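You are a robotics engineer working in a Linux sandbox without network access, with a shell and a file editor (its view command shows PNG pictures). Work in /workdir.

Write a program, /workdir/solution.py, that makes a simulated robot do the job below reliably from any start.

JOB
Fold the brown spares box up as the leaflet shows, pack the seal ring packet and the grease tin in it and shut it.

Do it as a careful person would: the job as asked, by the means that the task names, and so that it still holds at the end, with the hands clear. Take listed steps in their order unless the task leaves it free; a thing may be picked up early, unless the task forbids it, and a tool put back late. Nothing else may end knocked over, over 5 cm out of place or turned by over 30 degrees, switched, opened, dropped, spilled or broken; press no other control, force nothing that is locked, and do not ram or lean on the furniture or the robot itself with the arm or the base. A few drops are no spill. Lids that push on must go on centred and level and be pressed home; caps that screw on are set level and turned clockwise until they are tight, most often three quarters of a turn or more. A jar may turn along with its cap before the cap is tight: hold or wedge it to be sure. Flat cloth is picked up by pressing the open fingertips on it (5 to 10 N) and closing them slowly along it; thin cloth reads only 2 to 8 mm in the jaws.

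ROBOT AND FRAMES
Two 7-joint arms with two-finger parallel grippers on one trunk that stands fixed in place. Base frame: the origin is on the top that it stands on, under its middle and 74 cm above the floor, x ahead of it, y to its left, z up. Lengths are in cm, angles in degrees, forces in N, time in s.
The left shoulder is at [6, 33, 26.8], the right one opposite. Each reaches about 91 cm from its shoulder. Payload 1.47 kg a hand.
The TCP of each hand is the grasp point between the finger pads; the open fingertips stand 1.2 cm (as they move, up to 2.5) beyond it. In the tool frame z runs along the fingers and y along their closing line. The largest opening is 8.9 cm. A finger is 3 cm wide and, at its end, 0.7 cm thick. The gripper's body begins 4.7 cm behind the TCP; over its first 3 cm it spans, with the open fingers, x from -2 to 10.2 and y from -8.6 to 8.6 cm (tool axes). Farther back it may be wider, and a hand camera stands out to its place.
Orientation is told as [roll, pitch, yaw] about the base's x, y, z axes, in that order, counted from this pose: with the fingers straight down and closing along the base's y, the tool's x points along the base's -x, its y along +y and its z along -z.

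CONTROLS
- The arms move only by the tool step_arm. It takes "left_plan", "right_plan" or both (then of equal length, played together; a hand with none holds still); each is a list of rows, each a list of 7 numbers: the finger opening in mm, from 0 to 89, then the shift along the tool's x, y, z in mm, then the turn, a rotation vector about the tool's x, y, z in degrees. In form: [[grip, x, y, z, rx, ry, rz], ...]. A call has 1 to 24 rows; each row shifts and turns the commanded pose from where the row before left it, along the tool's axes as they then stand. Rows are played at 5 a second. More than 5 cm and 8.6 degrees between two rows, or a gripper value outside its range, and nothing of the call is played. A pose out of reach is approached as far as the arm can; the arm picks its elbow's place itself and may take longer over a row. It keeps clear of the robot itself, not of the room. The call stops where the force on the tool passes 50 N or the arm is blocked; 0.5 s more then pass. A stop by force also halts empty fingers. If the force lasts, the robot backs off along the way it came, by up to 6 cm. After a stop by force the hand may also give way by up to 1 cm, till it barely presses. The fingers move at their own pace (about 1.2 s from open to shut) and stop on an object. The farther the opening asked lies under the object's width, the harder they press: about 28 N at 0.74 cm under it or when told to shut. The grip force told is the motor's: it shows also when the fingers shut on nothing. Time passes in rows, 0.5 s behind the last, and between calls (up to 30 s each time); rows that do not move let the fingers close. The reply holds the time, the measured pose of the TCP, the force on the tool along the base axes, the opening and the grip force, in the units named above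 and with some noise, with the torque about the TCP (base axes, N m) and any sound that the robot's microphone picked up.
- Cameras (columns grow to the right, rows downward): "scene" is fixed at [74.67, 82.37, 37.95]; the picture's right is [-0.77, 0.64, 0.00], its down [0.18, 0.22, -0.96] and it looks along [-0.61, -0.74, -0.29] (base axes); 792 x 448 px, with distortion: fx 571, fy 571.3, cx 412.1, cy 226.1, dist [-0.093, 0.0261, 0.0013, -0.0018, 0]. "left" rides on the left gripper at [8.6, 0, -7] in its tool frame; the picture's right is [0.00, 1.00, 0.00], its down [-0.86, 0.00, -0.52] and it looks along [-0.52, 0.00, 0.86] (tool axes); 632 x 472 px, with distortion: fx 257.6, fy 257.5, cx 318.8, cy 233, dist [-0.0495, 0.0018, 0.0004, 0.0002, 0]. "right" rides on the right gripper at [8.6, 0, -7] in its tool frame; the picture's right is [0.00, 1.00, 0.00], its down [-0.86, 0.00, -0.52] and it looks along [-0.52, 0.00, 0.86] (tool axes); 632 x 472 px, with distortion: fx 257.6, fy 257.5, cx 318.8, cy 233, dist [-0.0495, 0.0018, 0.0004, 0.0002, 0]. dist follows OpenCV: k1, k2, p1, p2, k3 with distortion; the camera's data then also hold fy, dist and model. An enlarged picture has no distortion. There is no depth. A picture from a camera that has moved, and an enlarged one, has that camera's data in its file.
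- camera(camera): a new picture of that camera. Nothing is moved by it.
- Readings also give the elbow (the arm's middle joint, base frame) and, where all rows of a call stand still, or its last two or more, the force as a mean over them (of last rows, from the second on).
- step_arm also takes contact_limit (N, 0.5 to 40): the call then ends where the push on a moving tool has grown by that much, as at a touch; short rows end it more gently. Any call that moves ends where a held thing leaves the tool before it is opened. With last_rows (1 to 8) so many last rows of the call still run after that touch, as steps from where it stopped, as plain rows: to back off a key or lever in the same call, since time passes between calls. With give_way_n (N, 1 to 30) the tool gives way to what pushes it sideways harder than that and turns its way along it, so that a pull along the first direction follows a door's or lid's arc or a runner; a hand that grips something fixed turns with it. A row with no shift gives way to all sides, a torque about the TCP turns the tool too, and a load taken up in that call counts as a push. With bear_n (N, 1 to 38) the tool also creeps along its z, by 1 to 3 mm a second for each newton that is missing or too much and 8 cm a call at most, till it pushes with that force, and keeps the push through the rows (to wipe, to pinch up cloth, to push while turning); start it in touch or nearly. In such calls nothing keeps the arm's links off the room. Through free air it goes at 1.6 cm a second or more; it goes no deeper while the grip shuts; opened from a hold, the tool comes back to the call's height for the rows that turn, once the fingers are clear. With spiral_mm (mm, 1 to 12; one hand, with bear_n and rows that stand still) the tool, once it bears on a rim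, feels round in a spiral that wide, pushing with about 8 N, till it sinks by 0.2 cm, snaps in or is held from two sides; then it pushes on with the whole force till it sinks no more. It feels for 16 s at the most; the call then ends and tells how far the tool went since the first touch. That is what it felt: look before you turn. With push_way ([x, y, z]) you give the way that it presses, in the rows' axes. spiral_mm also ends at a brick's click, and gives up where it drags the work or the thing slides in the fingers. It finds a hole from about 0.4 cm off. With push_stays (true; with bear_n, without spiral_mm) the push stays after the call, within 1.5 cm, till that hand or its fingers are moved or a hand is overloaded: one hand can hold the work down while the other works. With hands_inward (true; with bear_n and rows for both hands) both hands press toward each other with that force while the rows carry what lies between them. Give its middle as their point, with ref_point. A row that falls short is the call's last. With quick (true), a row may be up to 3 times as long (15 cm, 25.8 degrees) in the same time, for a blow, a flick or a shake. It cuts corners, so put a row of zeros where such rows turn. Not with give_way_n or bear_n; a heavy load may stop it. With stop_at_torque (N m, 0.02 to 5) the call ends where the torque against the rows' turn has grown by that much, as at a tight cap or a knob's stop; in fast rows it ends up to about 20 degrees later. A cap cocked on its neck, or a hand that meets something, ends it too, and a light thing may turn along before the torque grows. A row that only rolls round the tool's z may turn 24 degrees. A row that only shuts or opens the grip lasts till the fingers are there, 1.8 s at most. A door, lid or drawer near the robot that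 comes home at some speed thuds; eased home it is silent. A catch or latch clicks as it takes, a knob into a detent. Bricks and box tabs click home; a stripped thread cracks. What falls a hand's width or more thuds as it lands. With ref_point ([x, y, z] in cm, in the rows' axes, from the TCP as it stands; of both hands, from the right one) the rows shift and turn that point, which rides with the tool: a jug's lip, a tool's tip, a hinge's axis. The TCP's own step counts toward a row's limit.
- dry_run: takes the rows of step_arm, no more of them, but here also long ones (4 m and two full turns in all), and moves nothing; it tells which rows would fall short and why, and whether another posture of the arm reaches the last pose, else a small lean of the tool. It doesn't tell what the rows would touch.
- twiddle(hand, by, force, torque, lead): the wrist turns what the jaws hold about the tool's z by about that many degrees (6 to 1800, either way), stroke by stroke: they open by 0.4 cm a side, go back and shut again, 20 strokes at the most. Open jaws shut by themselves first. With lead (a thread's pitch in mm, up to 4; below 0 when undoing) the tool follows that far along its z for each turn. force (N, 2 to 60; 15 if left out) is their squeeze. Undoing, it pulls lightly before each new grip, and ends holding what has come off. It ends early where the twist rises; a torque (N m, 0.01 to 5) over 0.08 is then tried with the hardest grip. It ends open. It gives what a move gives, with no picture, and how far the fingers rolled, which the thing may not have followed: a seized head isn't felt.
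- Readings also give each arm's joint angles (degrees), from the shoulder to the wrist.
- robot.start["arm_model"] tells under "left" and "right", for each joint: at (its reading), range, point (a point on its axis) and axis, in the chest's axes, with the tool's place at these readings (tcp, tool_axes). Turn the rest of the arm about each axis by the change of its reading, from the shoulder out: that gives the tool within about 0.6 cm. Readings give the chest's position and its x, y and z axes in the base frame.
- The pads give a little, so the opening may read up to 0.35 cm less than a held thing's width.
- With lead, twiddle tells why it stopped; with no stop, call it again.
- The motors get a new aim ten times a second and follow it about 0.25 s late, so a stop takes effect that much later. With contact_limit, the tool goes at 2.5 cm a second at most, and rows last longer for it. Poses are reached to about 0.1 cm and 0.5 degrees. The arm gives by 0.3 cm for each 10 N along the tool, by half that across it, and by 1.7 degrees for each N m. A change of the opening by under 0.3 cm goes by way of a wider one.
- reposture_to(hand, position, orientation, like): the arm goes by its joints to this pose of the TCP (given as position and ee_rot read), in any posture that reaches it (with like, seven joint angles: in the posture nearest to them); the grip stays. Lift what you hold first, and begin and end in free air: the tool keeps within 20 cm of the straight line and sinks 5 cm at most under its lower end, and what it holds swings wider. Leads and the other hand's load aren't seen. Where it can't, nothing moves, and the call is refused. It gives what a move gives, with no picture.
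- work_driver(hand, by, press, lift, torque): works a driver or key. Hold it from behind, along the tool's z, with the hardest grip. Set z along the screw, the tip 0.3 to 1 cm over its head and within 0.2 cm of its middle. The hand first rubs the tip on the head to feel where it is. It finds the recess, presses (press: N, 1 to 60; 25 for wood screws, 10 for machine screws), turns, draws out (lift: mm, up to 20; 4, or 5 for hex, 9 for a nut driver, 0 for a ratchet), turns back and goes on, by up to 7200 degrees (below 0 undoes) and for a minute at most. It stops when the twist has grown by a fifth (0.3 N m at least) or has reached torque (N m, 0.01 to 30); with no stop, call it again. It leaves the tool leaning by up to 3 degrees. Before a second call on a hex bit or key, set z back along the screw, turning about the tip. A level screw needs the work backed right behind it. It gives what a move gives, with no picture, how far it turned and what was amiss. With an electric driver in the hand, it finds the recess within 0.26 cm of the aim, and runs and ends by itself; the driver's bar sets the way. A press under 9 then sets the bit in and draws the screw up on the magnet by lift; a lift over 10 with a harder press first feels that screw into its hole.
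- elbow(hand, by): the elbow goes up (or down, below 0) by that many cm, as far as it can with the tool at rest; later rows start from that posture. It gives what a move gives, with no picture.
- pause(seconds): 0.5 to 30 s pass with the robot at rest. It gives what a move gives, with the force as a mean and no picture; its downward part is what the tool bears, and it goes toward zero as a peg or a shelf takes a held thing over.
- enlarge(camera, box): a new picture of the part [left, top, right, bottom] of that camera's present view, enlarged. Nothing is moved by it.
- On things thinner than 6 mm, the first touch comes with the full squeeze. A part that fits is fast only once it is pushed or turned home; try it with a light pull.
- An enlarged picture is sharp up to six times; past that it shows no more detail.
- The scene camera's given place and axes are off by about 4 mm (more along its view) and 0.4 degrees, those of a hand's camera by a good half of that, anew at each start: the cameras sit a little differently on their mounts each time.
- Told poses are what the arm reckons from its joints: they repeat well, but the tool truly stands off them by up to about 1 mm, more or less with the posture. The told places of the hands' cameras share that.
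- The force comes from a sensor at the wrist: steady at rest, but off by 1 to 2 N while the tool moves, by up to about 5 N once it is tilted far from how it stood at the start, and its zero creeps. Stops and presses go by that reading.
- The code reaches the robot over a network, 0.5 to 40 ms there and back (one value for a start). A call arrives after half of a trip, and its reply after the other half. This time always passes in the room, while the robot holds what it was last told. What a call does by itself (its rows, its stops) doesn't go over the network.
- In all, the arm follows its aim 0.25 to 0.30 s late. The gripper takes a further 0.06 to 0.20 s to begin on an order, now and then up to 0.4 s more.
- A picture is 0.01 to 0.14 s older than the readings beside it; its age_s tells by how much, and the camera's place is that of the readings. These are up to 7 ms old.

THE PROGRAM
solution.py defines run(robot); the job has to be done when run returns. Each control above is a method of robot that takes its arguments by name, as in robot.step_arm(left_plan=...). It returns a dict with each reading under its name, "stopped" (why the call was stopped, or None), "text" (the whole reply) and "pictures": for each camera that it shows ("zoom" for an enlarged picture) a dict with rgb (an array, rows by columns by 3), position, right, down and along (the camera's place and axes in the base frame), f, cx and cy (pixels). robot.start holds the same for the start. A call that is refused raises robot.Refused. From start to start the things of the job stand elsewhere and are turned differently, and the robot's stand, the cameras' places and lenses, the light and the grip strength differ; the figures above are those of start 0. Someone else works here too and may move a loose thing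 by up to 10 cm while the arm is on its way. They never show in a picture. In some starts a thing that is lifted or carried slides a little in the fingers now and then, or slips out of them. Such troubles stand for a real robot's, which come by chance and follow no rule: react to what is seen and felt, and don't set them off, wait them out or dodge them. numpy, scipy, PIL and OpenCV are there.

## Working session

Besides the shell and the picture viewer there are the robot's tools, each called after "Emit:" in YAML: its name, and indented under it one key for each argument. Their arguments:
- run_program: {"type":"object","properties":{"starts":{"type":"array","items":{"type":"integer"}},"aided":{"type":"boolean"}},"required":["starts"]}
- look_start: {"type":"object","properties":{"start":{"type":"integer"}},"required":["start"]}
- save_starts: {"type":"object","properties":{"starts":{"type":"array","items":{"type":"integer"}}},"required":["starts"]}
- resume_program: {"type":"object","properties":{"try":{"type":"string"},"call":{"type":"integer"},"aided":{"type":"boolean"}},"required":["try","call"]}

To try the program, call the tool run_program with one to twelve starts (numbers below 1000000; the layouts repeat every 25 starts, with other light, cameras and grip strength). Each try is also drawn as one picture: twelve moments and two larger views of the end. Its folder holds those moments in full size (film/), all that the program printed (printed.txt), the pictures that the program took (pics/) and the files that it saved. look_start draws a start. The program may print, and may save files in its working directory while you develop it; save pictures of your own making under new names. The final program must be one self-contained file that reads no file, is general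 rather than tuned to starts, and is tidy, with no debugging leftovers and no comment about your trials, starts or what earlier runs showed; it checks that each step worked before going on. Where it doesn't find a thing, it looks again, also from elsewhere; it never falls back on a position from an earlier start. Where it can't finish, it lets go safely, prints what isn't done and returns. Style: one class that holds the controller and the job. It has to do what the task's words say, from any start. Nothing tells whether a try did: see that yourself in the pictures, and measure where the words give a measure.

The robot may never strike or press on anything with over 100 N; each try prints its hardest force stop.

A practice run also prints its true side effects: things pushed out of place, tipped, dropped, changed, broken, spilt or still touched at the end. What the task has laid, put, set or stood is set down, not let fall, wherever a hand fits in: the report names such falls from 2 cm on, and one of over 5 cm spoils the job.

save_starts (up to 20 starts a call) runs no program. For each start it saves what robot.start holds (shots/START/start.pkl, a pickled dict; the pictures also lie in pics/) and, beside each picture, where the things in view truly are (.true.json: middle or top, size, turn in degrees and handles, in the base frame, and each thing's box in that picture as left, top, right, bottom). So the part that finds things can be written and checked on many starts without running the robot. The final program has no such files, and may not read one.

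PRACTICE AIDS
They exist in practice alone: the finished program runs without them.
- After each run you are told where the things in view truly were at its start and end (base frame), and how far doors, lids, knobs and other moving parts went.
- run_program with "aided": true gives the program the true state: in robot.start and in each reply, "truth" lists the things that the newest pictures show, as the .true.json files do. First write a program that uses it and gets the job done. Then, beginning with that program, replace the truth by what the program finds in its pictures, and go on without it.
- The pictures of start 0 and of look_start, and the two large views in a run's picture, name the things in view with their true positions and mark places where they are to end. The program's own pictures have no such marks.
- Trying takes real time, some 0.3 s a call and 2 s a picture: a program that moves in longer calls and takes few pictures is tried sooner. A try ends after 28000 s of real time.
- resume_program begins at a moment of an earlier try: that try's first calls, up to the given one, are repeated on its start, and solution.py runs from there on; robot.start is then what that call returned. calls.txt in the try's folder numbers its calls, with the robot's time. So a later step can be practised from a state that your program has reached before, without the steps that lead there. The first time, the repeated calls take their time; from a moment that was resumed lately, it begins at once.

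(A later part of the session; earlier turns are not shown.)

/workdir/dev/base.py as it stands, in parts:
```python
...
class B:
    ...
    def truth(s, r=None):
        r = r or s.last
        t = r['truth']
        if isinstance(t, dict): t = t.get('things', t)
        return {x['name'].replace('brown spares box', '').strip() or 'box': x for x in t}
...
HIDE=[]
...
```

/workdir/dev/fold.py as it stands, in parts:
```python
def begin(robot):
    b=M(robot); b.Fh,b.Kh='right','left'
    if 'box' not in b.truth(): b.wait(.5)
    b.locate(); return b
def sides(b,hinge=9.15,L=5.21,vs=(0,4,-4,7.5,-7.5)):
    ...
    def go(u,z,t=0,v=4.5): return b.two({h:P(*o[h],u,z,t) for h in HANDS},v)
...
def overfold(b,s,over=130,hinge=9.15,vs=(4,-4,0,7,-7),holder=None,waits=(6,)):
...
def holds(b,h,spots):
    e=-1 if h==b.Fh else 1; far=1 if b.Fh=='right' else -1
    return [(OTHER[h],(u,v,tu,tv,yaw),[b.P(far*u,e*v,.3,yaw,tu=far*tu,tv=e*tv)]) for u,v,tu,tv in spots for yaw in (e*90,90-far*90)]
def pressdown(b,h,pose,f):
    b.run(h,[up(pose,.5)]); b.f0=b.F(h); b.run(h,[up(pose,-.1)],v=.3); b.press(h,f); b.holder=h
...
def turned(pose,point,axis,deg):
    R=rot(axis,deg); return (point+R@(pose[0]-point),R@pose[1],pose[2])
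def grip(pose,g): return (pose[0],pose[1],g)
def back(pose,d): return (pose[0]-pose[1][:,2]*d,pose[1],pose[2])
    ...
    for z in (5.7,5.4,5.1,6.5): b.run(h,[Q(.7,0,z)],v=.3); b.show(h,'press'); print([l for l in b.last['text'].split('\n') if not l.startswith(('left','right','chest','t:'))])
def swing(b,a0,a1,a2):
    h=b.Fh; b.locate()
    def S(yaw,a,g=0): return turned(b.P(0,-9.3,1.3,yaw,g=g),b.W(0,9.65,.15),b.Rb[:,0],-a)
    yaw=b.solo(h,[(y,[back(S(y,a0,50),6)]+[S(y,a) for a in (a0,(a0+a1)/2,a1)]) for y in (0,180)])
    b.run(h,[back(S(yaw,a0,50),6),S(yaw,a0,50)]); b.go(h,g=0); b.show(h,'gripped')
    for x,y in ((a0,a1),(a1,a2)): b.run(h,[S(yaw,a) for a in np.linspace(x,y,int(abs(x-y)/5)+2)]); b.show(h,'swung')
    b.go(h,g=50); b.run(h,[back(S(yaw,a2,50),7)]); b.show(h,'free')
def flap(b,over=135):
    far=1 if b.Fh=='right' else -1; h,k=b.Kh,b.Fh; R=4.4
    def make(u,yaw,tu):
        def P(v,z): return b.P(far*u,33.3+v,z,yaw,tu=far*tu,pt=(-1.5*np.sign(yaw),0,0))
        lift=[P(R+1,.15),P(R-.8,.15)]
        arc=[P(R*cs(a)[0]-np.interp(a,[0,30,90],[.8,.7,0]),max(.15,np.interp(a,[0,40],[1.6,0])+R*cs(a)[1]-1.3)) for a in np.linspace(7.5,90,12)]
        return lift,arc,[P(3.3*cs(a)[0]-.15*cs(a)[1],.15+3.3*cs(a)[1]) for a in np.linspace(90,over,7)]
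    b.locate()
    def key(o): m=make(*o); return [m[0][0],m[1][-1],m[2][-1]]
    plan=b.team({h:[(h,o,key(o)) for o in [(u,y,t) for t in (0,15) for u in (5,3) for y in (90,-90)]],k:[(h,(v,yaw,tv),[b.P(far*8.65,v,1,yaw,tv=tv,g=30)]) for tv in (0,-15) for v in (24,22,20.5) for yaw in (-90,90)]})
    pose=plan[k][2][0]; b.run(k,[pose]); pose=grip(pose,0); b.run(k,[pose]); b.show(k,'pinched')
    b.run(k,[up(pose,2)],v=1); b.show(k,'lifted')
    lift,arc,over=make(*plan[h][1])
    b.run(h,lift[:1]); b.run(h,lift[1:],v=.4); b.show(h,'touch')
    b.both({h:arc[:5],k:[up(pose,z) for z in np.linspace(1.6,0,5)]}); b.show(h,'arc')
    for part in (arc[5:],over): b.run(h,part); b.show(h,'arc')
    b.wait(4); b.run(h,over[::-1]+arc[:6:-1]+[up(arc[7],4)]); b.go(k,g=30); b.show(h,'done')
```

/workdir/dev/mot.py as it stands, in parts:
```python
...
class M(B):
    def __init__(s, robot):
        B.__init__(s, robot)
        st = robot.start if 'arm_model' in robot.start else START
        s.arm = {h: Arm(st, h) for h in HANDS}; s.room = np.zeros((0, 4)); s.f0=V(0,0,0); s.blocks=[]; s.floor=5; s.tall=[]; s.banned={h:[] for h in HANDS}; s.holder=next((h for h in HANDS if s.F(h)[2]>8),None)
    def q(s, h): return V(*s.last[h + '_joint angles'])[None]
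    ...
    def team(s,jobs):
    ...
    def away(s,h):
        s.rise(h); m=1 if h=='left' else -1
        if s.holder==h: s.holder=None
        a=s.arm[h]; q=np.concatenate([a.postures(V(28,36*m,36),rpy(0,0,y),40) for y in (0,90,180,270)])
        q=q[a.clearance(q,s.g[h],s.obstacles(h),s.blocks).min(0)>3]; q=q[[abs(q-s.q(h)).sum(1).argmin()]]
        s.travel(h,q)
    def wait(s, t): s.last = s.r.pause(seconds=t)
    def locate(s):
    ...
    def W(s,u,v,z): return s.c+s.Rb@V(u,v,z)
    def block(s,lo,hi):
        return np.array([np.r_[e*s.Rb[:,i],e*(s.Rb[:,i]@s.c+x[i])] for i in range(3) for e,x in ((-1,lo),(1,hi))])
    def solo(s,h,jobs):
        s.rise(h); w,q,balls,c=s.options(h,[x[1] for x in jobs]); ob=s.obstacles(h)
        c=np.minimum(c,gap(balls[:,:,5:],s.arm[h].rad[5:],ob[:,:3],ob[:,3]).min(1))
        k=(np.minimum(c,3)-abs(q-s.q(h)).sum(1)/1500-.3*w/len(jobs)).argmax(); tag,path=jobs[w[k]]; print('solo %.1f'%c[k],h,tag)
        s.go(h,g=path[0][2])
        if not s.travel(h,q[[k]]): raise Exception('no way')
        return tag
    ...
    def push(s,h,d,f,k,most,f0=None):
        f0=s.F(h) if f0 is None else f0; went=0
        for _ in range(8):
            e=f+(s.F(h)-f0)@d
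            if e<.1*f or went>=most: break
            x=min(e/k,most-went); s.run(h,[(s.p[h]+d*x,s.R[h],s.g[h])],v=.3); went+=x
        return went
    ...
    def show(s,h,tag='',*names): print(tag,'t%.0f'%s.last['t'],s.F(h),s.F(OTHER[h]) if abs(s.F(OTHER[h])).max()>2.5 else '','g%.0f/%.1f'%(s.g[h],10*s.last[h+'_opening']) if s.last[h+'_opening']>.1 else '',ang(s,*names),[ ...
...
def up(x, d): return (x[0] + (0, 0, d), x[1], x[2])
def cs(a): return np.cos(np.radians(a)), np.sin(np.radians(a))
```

```bash
cd /workdir; bash dev/l; tail -1 runs/040_start10/calls.txt
```

```text
shut t303 [-0.1 -0.4  0.3]  g0/9.2 FW=90 IW=109 WT=71 [23.5, 7.7, 0.2] -1.0 t0 
let go t308 [-0.3 -0.2  0.1]  g40/40.4 FW=90 IW=106 WT=73 [23.4, -7.3, 0.2] -1.0 t0 
press t312 [-1.1 -0.6  4.3]   FW=90 IW=102 WT=77 [23.4, -7.3, 0.2] -1.0 t0 
[]
press t312 [-2.6 -2.  10.1]   FW=90 IW=98 WT=81 [23.4, -7.3, 0.2] -1.0 t0 ['heard: click, click']
['heard: click, click']
press t313 [-4.6 -3.1 15.9]   FW=90 IW=98 WT=81 [23.4, -7.3, 0.2] -1.0 t0 
[]
press t315 [-0.1 -0.2  0.2]   FW=90 IW=98 WT=82 [23.4, -7.3, 0.2] -1.0 t0 
[]
solo -0.2 right 180
gripped t323 [ 0.2 -0.2  0.1]  g0/9.6 IW=99 [23.4, -7.2, 0.2] -1.0 t0 
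STOP stopped in row 20 (right hand): the arm was blocked; the commanded pose is 
swung t328 [3.2 2.  7.3]  g0/26.8 BW=26 IW=108 LLW=1 L=33 RLW=1 [23.9, 8.5, 11.4] -1.0 t60 
swung t331 [ 1.8 -0.1  2.6]  g0/9.2 BW=47 IW=108 LLW=1 L=9 RLW=1 [23.6, -4.4, 7.8] 0.0 t49 
free t333 [1.5 0.4 1.7]  g50/49.6 BW=21 IW=106 LLW=1 L=11 RLW=1 [23.6, -7.9, 0.2] 0.0 t0 
team 2.7 [((29.5, 1), (1, 29.5, 0, 15)), ((29.5, 1), (-1, 29.5, 180, -15))] 1s
in3.2 t348 [26.1  2.   0.3] [-22.7  -3.    6.1]  BW=18 IW=106 L=8 RLW=1 [24.2, -8.6, 1.1] 1.0 t5 
arc t351 [3.7 0.4 0.2] [-4.5  0.1 -0.1]  BW=15 IW=106 LLW=86 L=9 RLW=23 [22.4, -8.5, 3.0] -1.0 t13 
rest t353 [-0.2  0.3  0.1]   BW=16 IW=106 LLW=39 L=8 RLW=13 [23.4, -8.2, 0.2] 0.0 t0 
up t360 [6.1 1.1 0.3] [-6.  -0.6  1.2]  BW=16 IW=106 LLW=103 L=8 RLW=20 [19.4, -8.6, 1.6] -1.0 t7 
up t364 [-3.9 -1.9  2.1] [3.3 0.6 0.7]  BW=18 IW=106 LLW=95 L=10 RLW=100 [24.5, -8.6, 3.1] 2.0 t14 
end t367 [-0.4 -0.3  0. ]   BW=15 IW=107 LLW=56 L=8 RLW=53 [24.0, -8.5, 0.2] 2.0 t0 
team 3.0 [('left', (29, 0, 15)), ('left', (0, 5, 0, 10, 0))] 2s
over t384 [0.  0.1 0. ] [-1.2 -1.5 14.1]  BW=13 IW=107 LLW=55 L=6 RLW=53 [30.8, -23.4, 2.3] -4.0 t13 
w t391 [-0.1  0.3  0. ] [-1.2 -1.4 14. ]  BW=13 IW=107 LLW=55 L=6 RLW=53 [30.8, -23.4, 2.3] -4.0 t13 
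done t393 [-0.2  0.2  0.1] [-1.2 -1.6 13.9]  BW=13 IW=107 LLW=55 L=6 RLW=53 [30.8, -23.4, 2.3] -4.0 t13 
team 2.2 [('right', (2, 3, 25, 0, 90)), ('right', (29, 180, 15))] 2s
over t416 [-2.9 -0.5  3.1] [-1.4  0.8 15.8]  BW=13 IW=104 LLW=162 L=3 RLW=53 [31.0, -23.6, 3.0] -3.0 t16 
w t422 [-2.1  0.4  2.6] [-0.8  0.6 15.6]  BW=13 IW=103 LLW=163 L=3 RLW=53 [31.0, -23.6, 3.0] -3.0 t16 
done t425 [ 0.4 -0.2  0. ] [-1.1  0.8 15.7]  BW=13 IW=103 LLW=96 L=3 RLW=53 [31.0, -23.6, 3.0] -3.0 t16 
team 2.9 [('left', (3, 90, 0)), ('left', (20.5, -90, -15))] 2s
pinched t441 [-0.4 -0.4  0. ]   BW=12 IW=103 LLW=96 L=4 RLW=47 [29.2, -22.7, 2.1] -12.0 t12 
lifted t442 [-0.4 -0.1 -0.1]   BW=12 IW=103 LLW=96 L=6 RLW=47 [29.2, -22.8, 1.1] -12.0 t5 
touch t444 [-0.1  0.4  0. ]   BW=12 IW=103 LLW=96 L=6 RLW=47 [29.1, -23.9, 1.1] -12.0 t6 
arc t446 [-0.2  0.  -0.7]   BW=12 IW=103 LLW=96 L=12 LF=2 RLW=47 [31.1, -24.8, 3.9] -8.0 t21 
arc t448 [-0.2  0.4 -0.5]   BW=13 IW=106 LLW=85 L=5 LF=2 RLW=47 [46.7, -25.7, -5.8] 32.0 t39 
arc t450 [-0.7  0.7 -0.2]   BW=14 IW=105 LLW=77 L=4 LF=2 RLW=47 [48.5, -27.2, -7.3] 34.0 t39 
done t459 [ 0.2  0.4 -0.2]    [33.2, 19.8, -73.8] 143.0 t0 
221 459.1 s step_arm
```

```bash
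cd /workdir; grep -n " 31[3-6]\.[0-9] s" runs/040_start10/calls.txt
cat >> dev/fold.py <<'E'
def now(b,k): return b.truth().get(k,{}).get('now',np.nan)
def need(b,k,lo):
    if now(b,k)<lo: raise SystemExit
def raise_lid(b,tipv=33.3,tipz=.15,upto=180):
    far=1 if b.Fh=='right' else -1; h,k=b.Kh,b.Fh; R=23.8
    def make(u,yaw,tu):
        def P(v,z): return b.P(far*u,9.65+v,z,yaw,tu=far*tu,pt=(-1.5*np.sign(yaw),0,0))
        return [P(R+2,.15),P(R-.3,.15)]+[P(R*cs(a)[0]-.3,max(.15,R*cs(a)[1]-np.interp(a,[0,90],[.5,2.5]))) for a in np.linspace(4,90,24)],[P(16*cs(a)[0],5.6+16*cs(a)[1]) for a in np.linspace(90,upto,13)]
    b.locate()
    def key(o): m=make(*o); return [m[0][0],m[0][13],m[0][-1],m[1][6]]
    plan=b.team({h:[(h,o,key(o)) for o in [(u,y,t) for t in (0,15) for u in (0,3) for y in (90,-90)]],k:[(h,(yaw,tv),[b.P(0,-9.3,1.3,yaw,tv=tv,g=40)]) for tv in (0,) for yaw in (0,180)]})
    pose=plan[k][2][0]; b.run(k,[pose]); b.go(k,g=0); b.show(k,'pinched')
    arc,over=make(*plan[h][1]); b.run(h,arc[:1]); b.run(h,arc[1:2],v=.4); b.show(h,'touch')
    for part in (arc[2:8],arc[8:16],arc[16:],over[:6]): b.run(h,part); b.show(h,'arc')
    b.go(k,g=40); b.away(k)
    for x in over[6:]: b.run(h,[x],v=.8); b.show(h,'close')
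    for z in (.2,.4): b.run(h,[up(x,-z)]); b.show(h,'press')
    b.run(h,[up(x,8)],v=1); b.show(h,'free'); b.wait(20); b.show(h,'later')
E
sed -i 's/s.floor=5;/s.floor=7;/' dev/mot.py
cat > dev/e5.py <<'E'
def lidholds(b,h,spots):
    return [(k,o,[(p[0][0]+b.Rb[:,1]*24.5,)+p[0][1:]]) for k,o,p in holds(b,h,spots)]
def run(robot):
    b=begin(robot); HIDE.extend('LBE RBE LFE RFE LS RS FW WT IW'.split())
    try:
        sides(b,8.65,4.45,(26,28,24,29.5)); need(b,'right lid wing',35); need(b,'left lid wing',35)
        for s in (1,-1): overfold(b,s,156,8.65,(26,29,23),lidholds)
        need(b,'right lid wing',80); need(b,'left lid wing',80)
        flap(b,168); need(b,'lid flap',80)
        raise_lid(b)
    except SystemExit: pass
E
bash dev/mk dev/fold.py dev/e5.py
```

```text
144:144 313.3 s step_arm
145:145 314.9 s step_arm
146:146 315.6 s step_arm
```

Emit:
resume_program:
  try: "040_start10"
  call: 146
  aided: true

```text
start 10: the program ran to its end; ended at 497 s after 91 calls; force stops 0; side effects: none; picture: runs/041_start10/film.png
truly, at the start (base frame, cm): brown spares box middle [23.7, 7.5, 0.2], turned 1.0 degrees; seal ring packet middle [24.5, -26.1, 0.9], turned 120.0 degrees; brown spares box inside top [23.7, 7.7, 0.3], turned 1.0 degrees; grease tin middle [11.6, -23.1, 0.9], turned -118.0 degrees; brown spares box right side middle [35.6, 7.7, 0.2], turned to 0.0 degrees (shut 90.0, open 0.0); brown spares box right front ear middle [35.7, -4.6, 0.2], turned to -0.0 degrees (shut 90.0, open 0.0); brown spares box right back ear middle [35.4, 19.9, 0.2], turned to 0.0 degrees (shut 90.0, open 0.0); brown spares box front wall middle [23.9, -4.8, 0.2], turned to -0.0 degrees (shut 90.0, open 0.0); brown spares box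 back wall middle [23.6, 19.9, 0.2], turned to -0.0 degrees (shut 90.0, open 0.0); brown spares box wall top middle [23.9, -7.8, 0.2], turned to -0.0 degrees (shut 90.0, open 0.0); brown spares box inner wall middle [24.0, -10.7, 0.2], turned to -0.0 degrees (shut 90.0, open 0.0); brown spares box right lid wing middle [34.2, 32.1, 0.2], turned to 0.0 degrees (shut 90.0, open 0.0); brown spares box lid middle [23.5, 31.7, 0.2], turned to 0.0 degrees (shut 90.0, open 0.0); brown spares box left side middle [11.9, 7.4, 0.2], turned to 0.0 degrees (shut 90.0, open 0.0); brown spares box left front ear middle [12.1, -4.9, 0.2], turned to -0.0 degrees (shut 90.0, open 0.0); brown spares box left back ear middle [11.8, 19.6, 0.2], turned to 0.0 degrees (shut 90.0, open 0.0)
truly, at the end (base frame, cm): brown spares box middle [24.8, -7.3, 0.2], turned 2.0 degrees; seal ring packet middle [24.5, -26.1, 0.9], turned 120.0 degrees; brown spares box inside top [24.8, -7.2, 0.3], turned 2.0 degrees; grease tin middle [11.6, -23.1, 0.9], turned -118.0 degrees; brown spares box wall top middle [25.1, -16.7, 5.5], turned to 81.7 degrees (shut 90.0, open 0.0); brown spares box right front ear middle [31.3, -16.5, 2.9], turned to 89.6 degrees (shut 90.0, open 0.0); brown spares box inner wall middle [25.1, -16.3, 2.9], turned to 97.4 degrees (shut 90.0, open 0.0); brown spares box front wall middle [25.1, -17.0, 2.8], turned to 89.5 degrees (shut 90.0, open 0.0); brown spares box right side middle [34.0, -7.0, 2.9], turned to 88.9 degrees (shut 90.0, open 0.0); brown spares box left side middle [15.6, -7.7, 2.9], turned to 88.9 degrees (shut 90.0, open 0.0); brown spares box right back ear middle [30.8, 2.8, 3.0], turned to 77.5 degrees (shut 90.0, open 0.0); brown spares box left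 back ear middle [18.1, 2.4, 3.0], turned to 77.8 degrees (shut 90.0, open 0.0); brown spares box back wall middle [24.4, 5.0, 0.2], turned to -1.3 degrees (shut 90.0, open 0.0); brown spares box right lid wing middle [32.7, 16.9, 4.0], turned to 90.0 degrees (shut 90.0, open 0.0); brown spares box lid middle [24.0, 16.6, 1.9], turned to 11.8 degrees (shut 90.0, open 0.0); brown spares box left lid wing middle [15.3, 16.3, 4.0], turned to 91.8 degrees (shut 90.0, open 0.0)
truly, parts that move: brown spares box right side turns from 90 (shut) to 0 (open) degrees: 0 at the start, 0 to 90 on the way, 88.9 at the end; brown spares box right front ear turns from 90 (shut) to 0 (open) degrees: -0 at the start, -0 to 90.4 on the way, 89.6 at the end; brown spares box right back ear turns from 90 (shut) to 0 (open) degrees: 0 at the start, 0 to 78 on the way, 77.5 at the end; brown spares box front wall turns from 90 (shut) to 0 (open) degrees: -0 at the start, -0 to 90.5 on the way, 89.5 at the end; brown spares box back wall turns from 90 (shut) to 0 (open) degrees: -0 at the start, -1.3 to 0.5 on the way, -1.3 at the end; brown spares box wall top turns from 90 (shut) to 0 (open) degrees: -0 at the start, -0 to 97 on the way, 81.7 at the end; brown spares box inner wall turns from 90 (shut) to 0 (open) degrees: -0 at the start, -0 to 108.9 on the way, 97.4 at the end; brown spares box right lid wing turns from 90 (shut) to 0 (open) degrees: 0 at the start, 0 to 157.5 on the way, 90 at the end
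```

```bash
cd /workdir; bash dev/l; tail -1 runs/041_start10/calls.txt
```

```text
team 1.6 [((26, 1), (1, 26, 0, 15)), ((26, 1), (-1, 26, 180, -15))] 1s
in2.9 t328 [23.6  0.7  0.2] [-21.8  -0.4   6.7]  RLW=4 [23.5, -7.2, 0.2] 0.0 t0 
arc t331 [16.5  1.6  7.1] [-20.5  -1.5   4.2]  LLW=29 RLW=40 [23.7, -7.3, 0.2] 0.0 t0 
rest t333 [-0.3  0.2  0. ]   LLW=11 RLW=17 [23.7, -7.3, 0.2] 0.0 t0 
up t340 [3.3 0.1 2.4] [-4.2  0.   0.2]  LLW=11 RLW=89 [23.5, -7.3, 0.2] -1.0 t0 
up t344 [-4.6 -0.9  2. ] [4.4 1.2 1.8]  LLW=88 RLW=89 [24.2, -7.4, 0.2] 1.0 t0 
end t347 [-0.6 -0.2 -0.1]   LLW=44 RLW=51 [24.1, -7.4, 0.2] 1.0 t0 
team 3.0 [('left', (29, 180, 15)), ('left', (0, 5, 0, 10, 0))] 2s
over t370 [3.7 0.9 2.9] [-2.2 -2.  15.3]  LLW=44 RLW=157 [24.3, -7.2, 0.2] 1.0 t0 
w t377 [3.1 0.6 2.3] [-2.2 -2.  15.3]  LLW=44 RLW=158 [24.3, -7.2, 0.2] 1.0 t0 
done t379 [-0.3  0.3 -0.2] [-2.5 -1.6 15.1]  LLW=44 RLW=93 [24.3, -7.2, 0.2] 1.0 t0 
team 3.0 [('right', (2, 3, 25, 0, 90)), ('right', (23, 180, -15))] 2s
over t396 [-4.3 -0.6  2.7] [ 2.4  0.3 26.5]  LLW=156 RLW=87 [24.3, -7.4, 0.2] 1.0 t0 
w t403 [-3.7 -0.4  2.1] [ 2.5  0.6 25.1]  LLW=156 RLW=87 [24.3, -7.4, 0.2] 1.0 t0 
done t405 [-0.7  0.  -0.1] [ 2.5  0.4 26.6]  LLW=92 RLW=87 [24.3, -7.4, 0.2] 1.0 t0 
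team 1.1 [('left', (3, 90, 0)), ('left', (20.5, -90, -15))] 1s
pinched t418 [-0.3 -0.1 -0.4]  g0/2.8 LLW=92 RLW=90 [24.2, -7.4, 0.2] 1.0 t0 
lifted t419 [-0.4 -0.2 -0.6]  g0/4.0 LLW=92 RLW=85 [24.2, -7.4, 0.5] 1.0 t2 
touch t422 [-0.7  7.  -0.1] [ 0.4 -6.9  0.3]  LLW=92 L=-1 LF=2 RLW=88 [24.5, -7.9, 0.4] 2.0 t1 
arc t424 [-1.1 17.4  3. ] [ -5.2 -17.8  26. ]  LLW=92 LF=24 RLW=88 [24.8, -7.9, 0.2] 2.0 t0 
arc t426 [0.4 2.9 0.3] [ -2.7 -11.2  22.1]  LLW=92 LF=88 RLW=89 [24.9, -7.6, 0.2] 2.0 t0 
arc t428 [-0.1  1.   2.2] [-2.1 -9.5 21.1]  LLW=92 LF=169 RLW=90 [24.9, -7.5, 0.2] 2.0 t0 
done t437 [-0.1  0.4 -0.3]   LLW=92 LF=98 RLW=90 [24.7, -7.3, 0.2] 2.0 t0 
team -0.4 [('left', (3, 90, 15)), ('left', (0, 0))] 2s
pinched t449 [ 0.  -0.2  0. ]  g0/9.2 LLW=92 LF=98 RLW=90 [24.7, -7.3, 0.2] 2.0 t0 
touch t452 [0.1 5.2 0.6] [-0.3 -4.2  0.5]  LLW=92 LF=98 RLW=90 [24.7, -7.4, 0.2] 2.0 t0 
arc t454 [-0.2  7.2  1.9] [-0.6 -7.3  1.3]  LLW=92 L=15 LF=98 RLW=90 [24.7, -7.6, 0.2] 2.0 t0 
arc t456 [-0.1  1.4  0.1]   LLW=92 L=50 LF=98 RLW=90 [24.8, -7.3, 0.2] 2.0 t0 
arc t458 [-0.1 -0.1  0. ]   BW=-1 LLW=92 L=12 RLW=90 [24.8, -7.3, 0.2] 2.0 t0 
arc t460 [-0.3  0.2 -0.4]   BW=-1 LLW=92 L=12 RLW=90 [24.8, -7.3, 0.2] 2.0 t0 
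close t465 [-0.5  0.1 -0.3]   BW=-1 LLW=92 L=12 RLW=90 [24.8, -7.3, 0.2] 2.0 t0 
close t467 [ 0.   0.4 -0.3]   BW=-1 LLW=92 L=12 RLW=90 [24.8, -7.3, 0.2] 2.0 t0 
close t468 [ 0.   0.1 -0.3]   BW=-1 LLW=92 L=12 RLW=90 [24.8, -7.3, 0.2] 2.0 t0 
close t469 [-0.1  0.1 -0.2]   BW=-1 LLW=92 L=12 RLW=90 [24.8, -7.3, 0.2] 2.0 t0 
close t470 [ 0.1  0.2 -0.5]   BW=-1 LLW=92 L=12 RLW=90 [24.8, -7.3, 0.2] 2.0 t0 
close t471 [ 0.1  0.2 -0.3]   BW=-1 LLW=92 L=12 RLW=90 [24.8, -7.3, 0.2] 2.0 t0 
close t472 [ 0.2  0.1 -0.2]   BW=-1 LLW=92 L=12 RLW=90 [24.8, -7.3, 0.2] 2.0 t0 
press t473 [-0.1  0.1 -0.3]   BW=-1 LLW=92 L=12 RLW=90 [24.8, -7.3, 0.2] 2.0 t0 
press t474 [-0.1  0.   0. ]   BW=-1 LLW=92 L=12 RLW=90 [24.8, -7.3, 0.2] 2.0 t0 
free t476 [ 0.2  0.2 -0.2]   BW=-1 LLW=92 L=12 RLW=90 [24.8, -7.3, 0.2] 2.0 t0 
later t497 [0.1 0.  0. ]   BW=-1 LLW=92 L=12 RLW=90 [24.8, -7.3, 0.2] 2.0 t0 
237 496.8 s pause
```

```bash
cd /workdir; python3 - <<'E'
s=open('dev/fold.py').read()
a=s.index("def swing("); b=s.index("def flap(")
s=s[:a]+s[b:]
s=s[:s.index("def raise_lid")]
s=s.replace("b.P(far*8.65,v,1,yaw,tv=tv,g=30)","b.P(far*8.65,v,1.3,yaw,tv=tv,g=30)").replace("np.interp(a,[0,40],[1.6,0])","0")
s+='''def tray_up(b,top=88):
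    far=1 if b.Fh=='right' else -1; h,k=b.Fh,b.Kh
    def make(u,yaw,tu,R=19.5):
        def A(a,o): c,n=cs(a+4.5); return b.P(far*u,9.65-(R-o)*c,.15+(R-o)*n,yaw,tu=far*tu,pt=(1.5*np.sign(yaw),0,0))
        return A
    b.locate()
    plan=b.team({h:[(h,o,[make(*o)(a,-1) for a in (0,30,60,top)]) for o in [(u,y,t) for t in (0,15) for u in (0,) for y in (-90,90)]],k:[(h,(yaw,tu,tv),[b.P(0,14,.3,yaw,tu=far*tu,tv=tv,pt=(1.5*cs(yaw)[1],0,0))]) for tv in (15,25) for tu in (0,15) for yaw in (90,0,180)]})
    pressdown(b,k,plan[k][2][0],18); A=make(*plan[h][1])
    b.run(h,[A(0,-1)]*3); x=b.push(h,b.Rb[:,1],5,14,2); b.show(h,'touch %.2f'%x); A=make(*plan[h][1],20.5-x)
    arc=[A(a,min(a/120,.25)) for a in np.linspace(0,top,23)]
    for part in (arc[1:6],arc[6:14],arc[14:]): b.run(h,part); b.show(h,'arc')
    b.wait(3); b.run(h,arc[:11:-1]+[A(48,-3)]); b.show(h,'done')
def upright(b):
    far=1 if b.Fh=='right' else -1; h=b.Kh; b.away(b.Fh); b.locate(); a0=now(b,'back wall')
    def S(v,yaw,tv,a,g=0): return turned(b.P(far*8.65,v,1.8,yaw,tv=tv,g=g),b.W(0,9.65,.15),b.Rb[:,0],a)
    o=b.solo(h,[(o,[S(*o,0,30),S(*o,25),S(*o,50),back(S(*o,50),6)]) for o in [(v,y,tv) for tv in (25,10) for v in (27,23) for y in (90,-90)]])
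    b.run(h,[S(*o,0,30)]); b.go(h,g=0); b.show(h,'gripped')
    b.run(h,[S(*o,a) for a in np.linspace(0,a0,12)]); b.show(h,'swung'); b.go(h,g=30); b.run(h,[back(S(*o,a0,30),7)]); b.show(h,'free')
def close(b):
    far=1 if b.Fh=='right' else -1; h,k=b.Kh,b.Fh; R=23.8
    def make(u,yaw,tu):
        def P(v,z): return b.P(far*u,9.65+v,z,yaw,tu=far*tu,pt=(-1.5*np.sign(yaw),0,0))
        return [P(20.5,14.5)]+[P(R*cs(a)[0]+.15,R*cs(a)[1]-2.8) for a in np.linspace(48,90,10)],[P(15.5*cs(a)[0]+.15*cs(a)[1],5.5+15.5*cs(a)[1]-.15*cs(a)[0]) for a in np.linspace(95,180,18)]
    b.locate()
    def key(o): m=make(*o); return [m[0][0],m[0][-1],m[1][11]]
    plan=b.team({h:[(h,o,key(o)) for o in [(u,y,t) for t in (0,) for u in (0,-4,4) for y in (90,-90)]],k:[(h,(yaw,tu),[b.P(far*5,-9.3,2.6,yaw,tu=far*tu,g=40)]) for tu in (45,55) for yaw in (0,180)]})
    pose=plan[k][2][0]; b.run(k,[pose]); b.go(k,g=0); b.show(k,'pinched')
    arc,over=make(*plan[h][1]); b.run(h,arc[:1])
    for part in (arc[1:],over[:4],over[4:8],over[8:10],over[10:12]): b.run(h,part,v=1.5); b.show(h,'arc')
    b.go(k,g=30); b.run(k,[back(grip(pose,30),8)]); b.show(h,'alone')
    for x in over[12:]: b.run(h,[x],v=.8); b.show(h,'close')
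    for z in (.2,.45): b.run(h,[up(x,-z)]); b.show(h,'press')
    b.run(h,[up(x,8)],v=1); b.show(h,'free'); b.wait(20); b.show(h,'later')
'''
open('dev/fold.py','w').write(s)
E
cat > dev/e5.py <<'E'
def lidholds(b,h,spots):
    return [(k,o,[(p[0][0]+b.Rb[:,1]*24.5,)+p[0][1:]]) for k,o,p in holds(b,h,spots)]
def run(robot):
    b=begin(robot); HIDE.extend('LBE RBE LFE RFE LS RS FW WT IW'.split())
    try:
        tray_up(b); need(b,'back wall',38); b.tall=[b.block((-9.5,-4,0),(9.5,5,19)),b.block((-9.5,0,0),(9.5,10,12))]
        sides(b,8.65,4.45,(26,28,24,29.5)); need(b,'right lid wing',35); need(b,'left lid wing',35)
        for s in (1,-1): overfold(b,s,156,8.65,(26,29,23),lidholds)
        need(b,'right lid wing',80); need(b,'left lid wing',80)
        flap(b,168); need(b,'lid flap',80)
        upright(b); b.tall=[b.block((-9.5,18,0),(9.5,27,21)),b.block((-9.5,11,0),(9.5,18,16))]
        close(b)
    except SystemExit: pass
E
bash dev/mk dev/fold.py dev/e5.py
```

```text
(no output)
```

Emit:
resume_program:
  try: "040_start10"
  call: 146
  aided: true

```text
start 10: the program ran to its end; ended at 383 s after 39 calls; force stops 0; side effects: none; picture: runs/042_start10/film.png
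truly, at the start (base frame, cm): brown spares box middle [23.7, 7.5, 0.2], turned 1.0 degrees; seal ring packet middle [24.5, -26.1, 0.9], turned 120.0 degrees; brown spares box inside top [23.7, 7.7, 0.3], turned 1.0 degrees; grease tin middle [11.6, -23.1, 0.9], turned -118.0 degrees; brown spares box right side middle [35.6, 7.7, 0.2], turned to 0.0 degrees (shut 90.0, open 0.0); brown spares box right front ear middle [35.7, -4.6, 0.2], turned to -0.0 degrees (shut 90.0, open 0.0); brown spares box right back ear middle [35.4, 19.9, 0.2], turned to 0.0 degrees (shut 90.0, open 0.0); brown spares box front wall middle [23.9, -4.8, 0.2], turned to -0.0 degrees (shut 90.0, open 0.0); brown spares box back wall middle [23.6, 19.9, 0.2], turned to -0.0 degrees (shut 90.0, open 0.0); brown spares box wall top middle [23.9, -7.8, 0.2], turned to -0.0 degrees (shut 90.0, open 0.0); brown spares box inner wall middle [24.0, -10.7, 0.2], turned to -0.0 degrees (shut 90.0, open 0.0); brown spares box right lid wing middle [34.2, 32.1, 0.2], turned to 0.0 degrees (shut 90.0, open 0.0); brown spares box lid middle [23.5, 31.7, 0.2], turned to 0.0 degrees (shut 90.0, open 0.0); brown spares box left side middle [11.9, 7.4, 0.2], turned to 0.0 degrees (shut 90.0, open 0.0); brown spares box left front ear middle [12.1, -4.9, 0.2], turned to -0.0 degrees (shut 90.0, open 0.0); brown spares box left back ear middle [11.8, 19.6, 0.2], turned to 0.0 degrees (shut 90.0, open 0.0)
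truly, at the end (base frame, cm): brown spares box middle [26.5, -8.3, 0.2], turned 3.0 degrees; seal ring packet middle [24.5, -26.1, 0.9], turned 120.0 degrees; brown spares box inside top [26.5, -8.1, 0.3], turned 3.0 degrees; grease tin middle [11.6, -23.1, 0.9], turned -118.0 degrees; brown spares box right lid wing middle [34.9, 14.8, 7.6], turned to 60.5 degrees (shut 90.0, open 0.0); brown spares box left lid wing middle [14.4, 14.3, 6.0], turned to 0.9 degrees (shut 90.0, open 0.0); brown spares box lid middle [25.2, 14.7, 5.8], turned to 1.1 degrees (shut 90.0, open 0.0); brown spares box lid flap middle [24.6, 25.0, 10.3], turned to 0.0 degrees (shut 90.0, open 0.0); brown spares box right back ear middle [32.7, 2.1, 3.3], turned to 77.2 degrees (shut 90.0, open 0.0); brown spares box left back ear middle [19.1, 1.3, 3.3], turned to 77.6 degrees (shut 90.0, open 0.0); brown spares box back wall middle [25.8, 3.8, 1.2], turned to 22.4 degrees (shut 90.0, open 0.0); brown spares box right side middle [36.1, -7.7, 2.8], turned to 78.8 degrees (shut 90.0, open 0.0); brown spares box left side middle [16.8, -8.8, 2.8], turned to 78.8 degrees (shut 90.0, open 0.0); leaflet middle [-19.6, 9.8, 13.3], turned 91.0 degrees; brown spares box right front ear middle [33.9, -17.8, 3.3], turned to 78.9 degrees (shut 90.0, open 0.0); brown spares box left front ear middle [20.2, -18.5, 3.3], turned to 78.8 degrees (shut 90.0, open 0.0)
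truly, parts that move: brown spares box right side turns from 90 (shut) to 0 (open) degrees: 0 at the start, 0 to 88.9 on the way, 78.8 at the end; brown spares box right front ear turns from 90 (shut) to 0 (open) degrees: -0 at the start, -0 to 92.8 on the way, 78.9 at the end; brown spares box right back ear turns from 90 (shut) to 0 (open) degrees: 0 at the start, 0 to 89.1 on the way, 77.2 at the end; brown spares box front wall turns from 90 (shut) to 0 (open) degrees: -0 at the start, -0 to 90.5 on the way, 52.7 at the end; brown spares box back wall turns from 90 (shut) to 0 (open) degrees: -0 at the start, -0 to 86.5 on the way, 22.4 at the end; brown spares box wall top turns from 90 (shut) to 0 (open) degrees: -0 at the start, -0 to 81.5 on the way, 48.3 at the end; brown spares box inner wall turns from 90 (shut) to 0 (open) degrees: -0 at the start, -0 to 109.1 on the way, 57.1 at the end; brown spares box right lid wing turns from 90 (shut) to 0 (open) degrees: 0 at the start, 0 to 103.4 on the way, 60.5 at the end
```

```bash
cd /workdir; bash dev/l; tail -1 runs/042_start10/calls.txt
```

```text
team 3.0 [('right', (0, 15, 15)), ('right', (0, -90, 0))] 1s
touch 1.23 t335 [-1.2 -6.2  1.4] [ 0.   0.4 16.9]   [23.4, -7.3, 0.2] -1.0 t0 
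arc t337 [ -1.1 -12.    3.2] [-0.5  2.2 17.9]  BW=17 L=2 [23.4, -6.7, 3.4] -1.0 t19 
arc t339 [ -6.2 -34.2  30.7] [-2.2 11.9 26.9]  BW=27 LLW=1 L=20 RLW=1 [23.5, -3.8, 8.9] -1.0 t46 
arc t341 [-1.6 -6.3 13.2] [-1.1 11.1 18.1]  BW=86 L=4 RLW=1 [23.6, 2.0, 9.8] -1.0 t87 
done t348 [ 0.1 -0.7  0.3] [-0.9  6.1 19.3]  BW=42 LLW=1 L=4 RLW=1 [23.5, -4.6, 6.7] -1.0 t42 
team 2.2 [((24, 1), (1, 24, 0, 15)), ((24, 1), (-1, 24, 180, -15))] 2s
in3.4 t363 [25.5  4.8  1.2] [-23.6  -4.2   6.7]  BW=24 LLW=2 L=3 RLW=6 [24.6, -7.5, 2.0] 2.0 t11 
arc t366 [3.5 0.9 0.3] [-4.4 -0.3 -0.6]  BW=24 LLW=5 RLW=96 [27.2, -7.5, 3.7] 4.0 t16 
rest t368 [-0.4  0.2 -0.1]   BW=27 LLW=1 L=2 RLW=46 [25.4, -7.5, 0.2] 3.0 t0 
up t375 [4.9 0.9 1.1] [-4.3 -1.   0.4]  BW=24 LLW=2 L=2 RLW=102 [25.4, -8.2, 2.1] 4.0 t10 
up t380 [-33.5  -4.1   4.3] [32.8  3.8 -0.7]  BW=22 LLW=2 RLW=103 [27.7, -7.9, 1.4] 5.0 t6 
end t383 [-0.4 -0.3 -0.2]   BW=22 LLW=1 L=1 RLW=60 [26.5, -8.3, 0.2] 3.0 t0 
185 382.8 s step_arm
```

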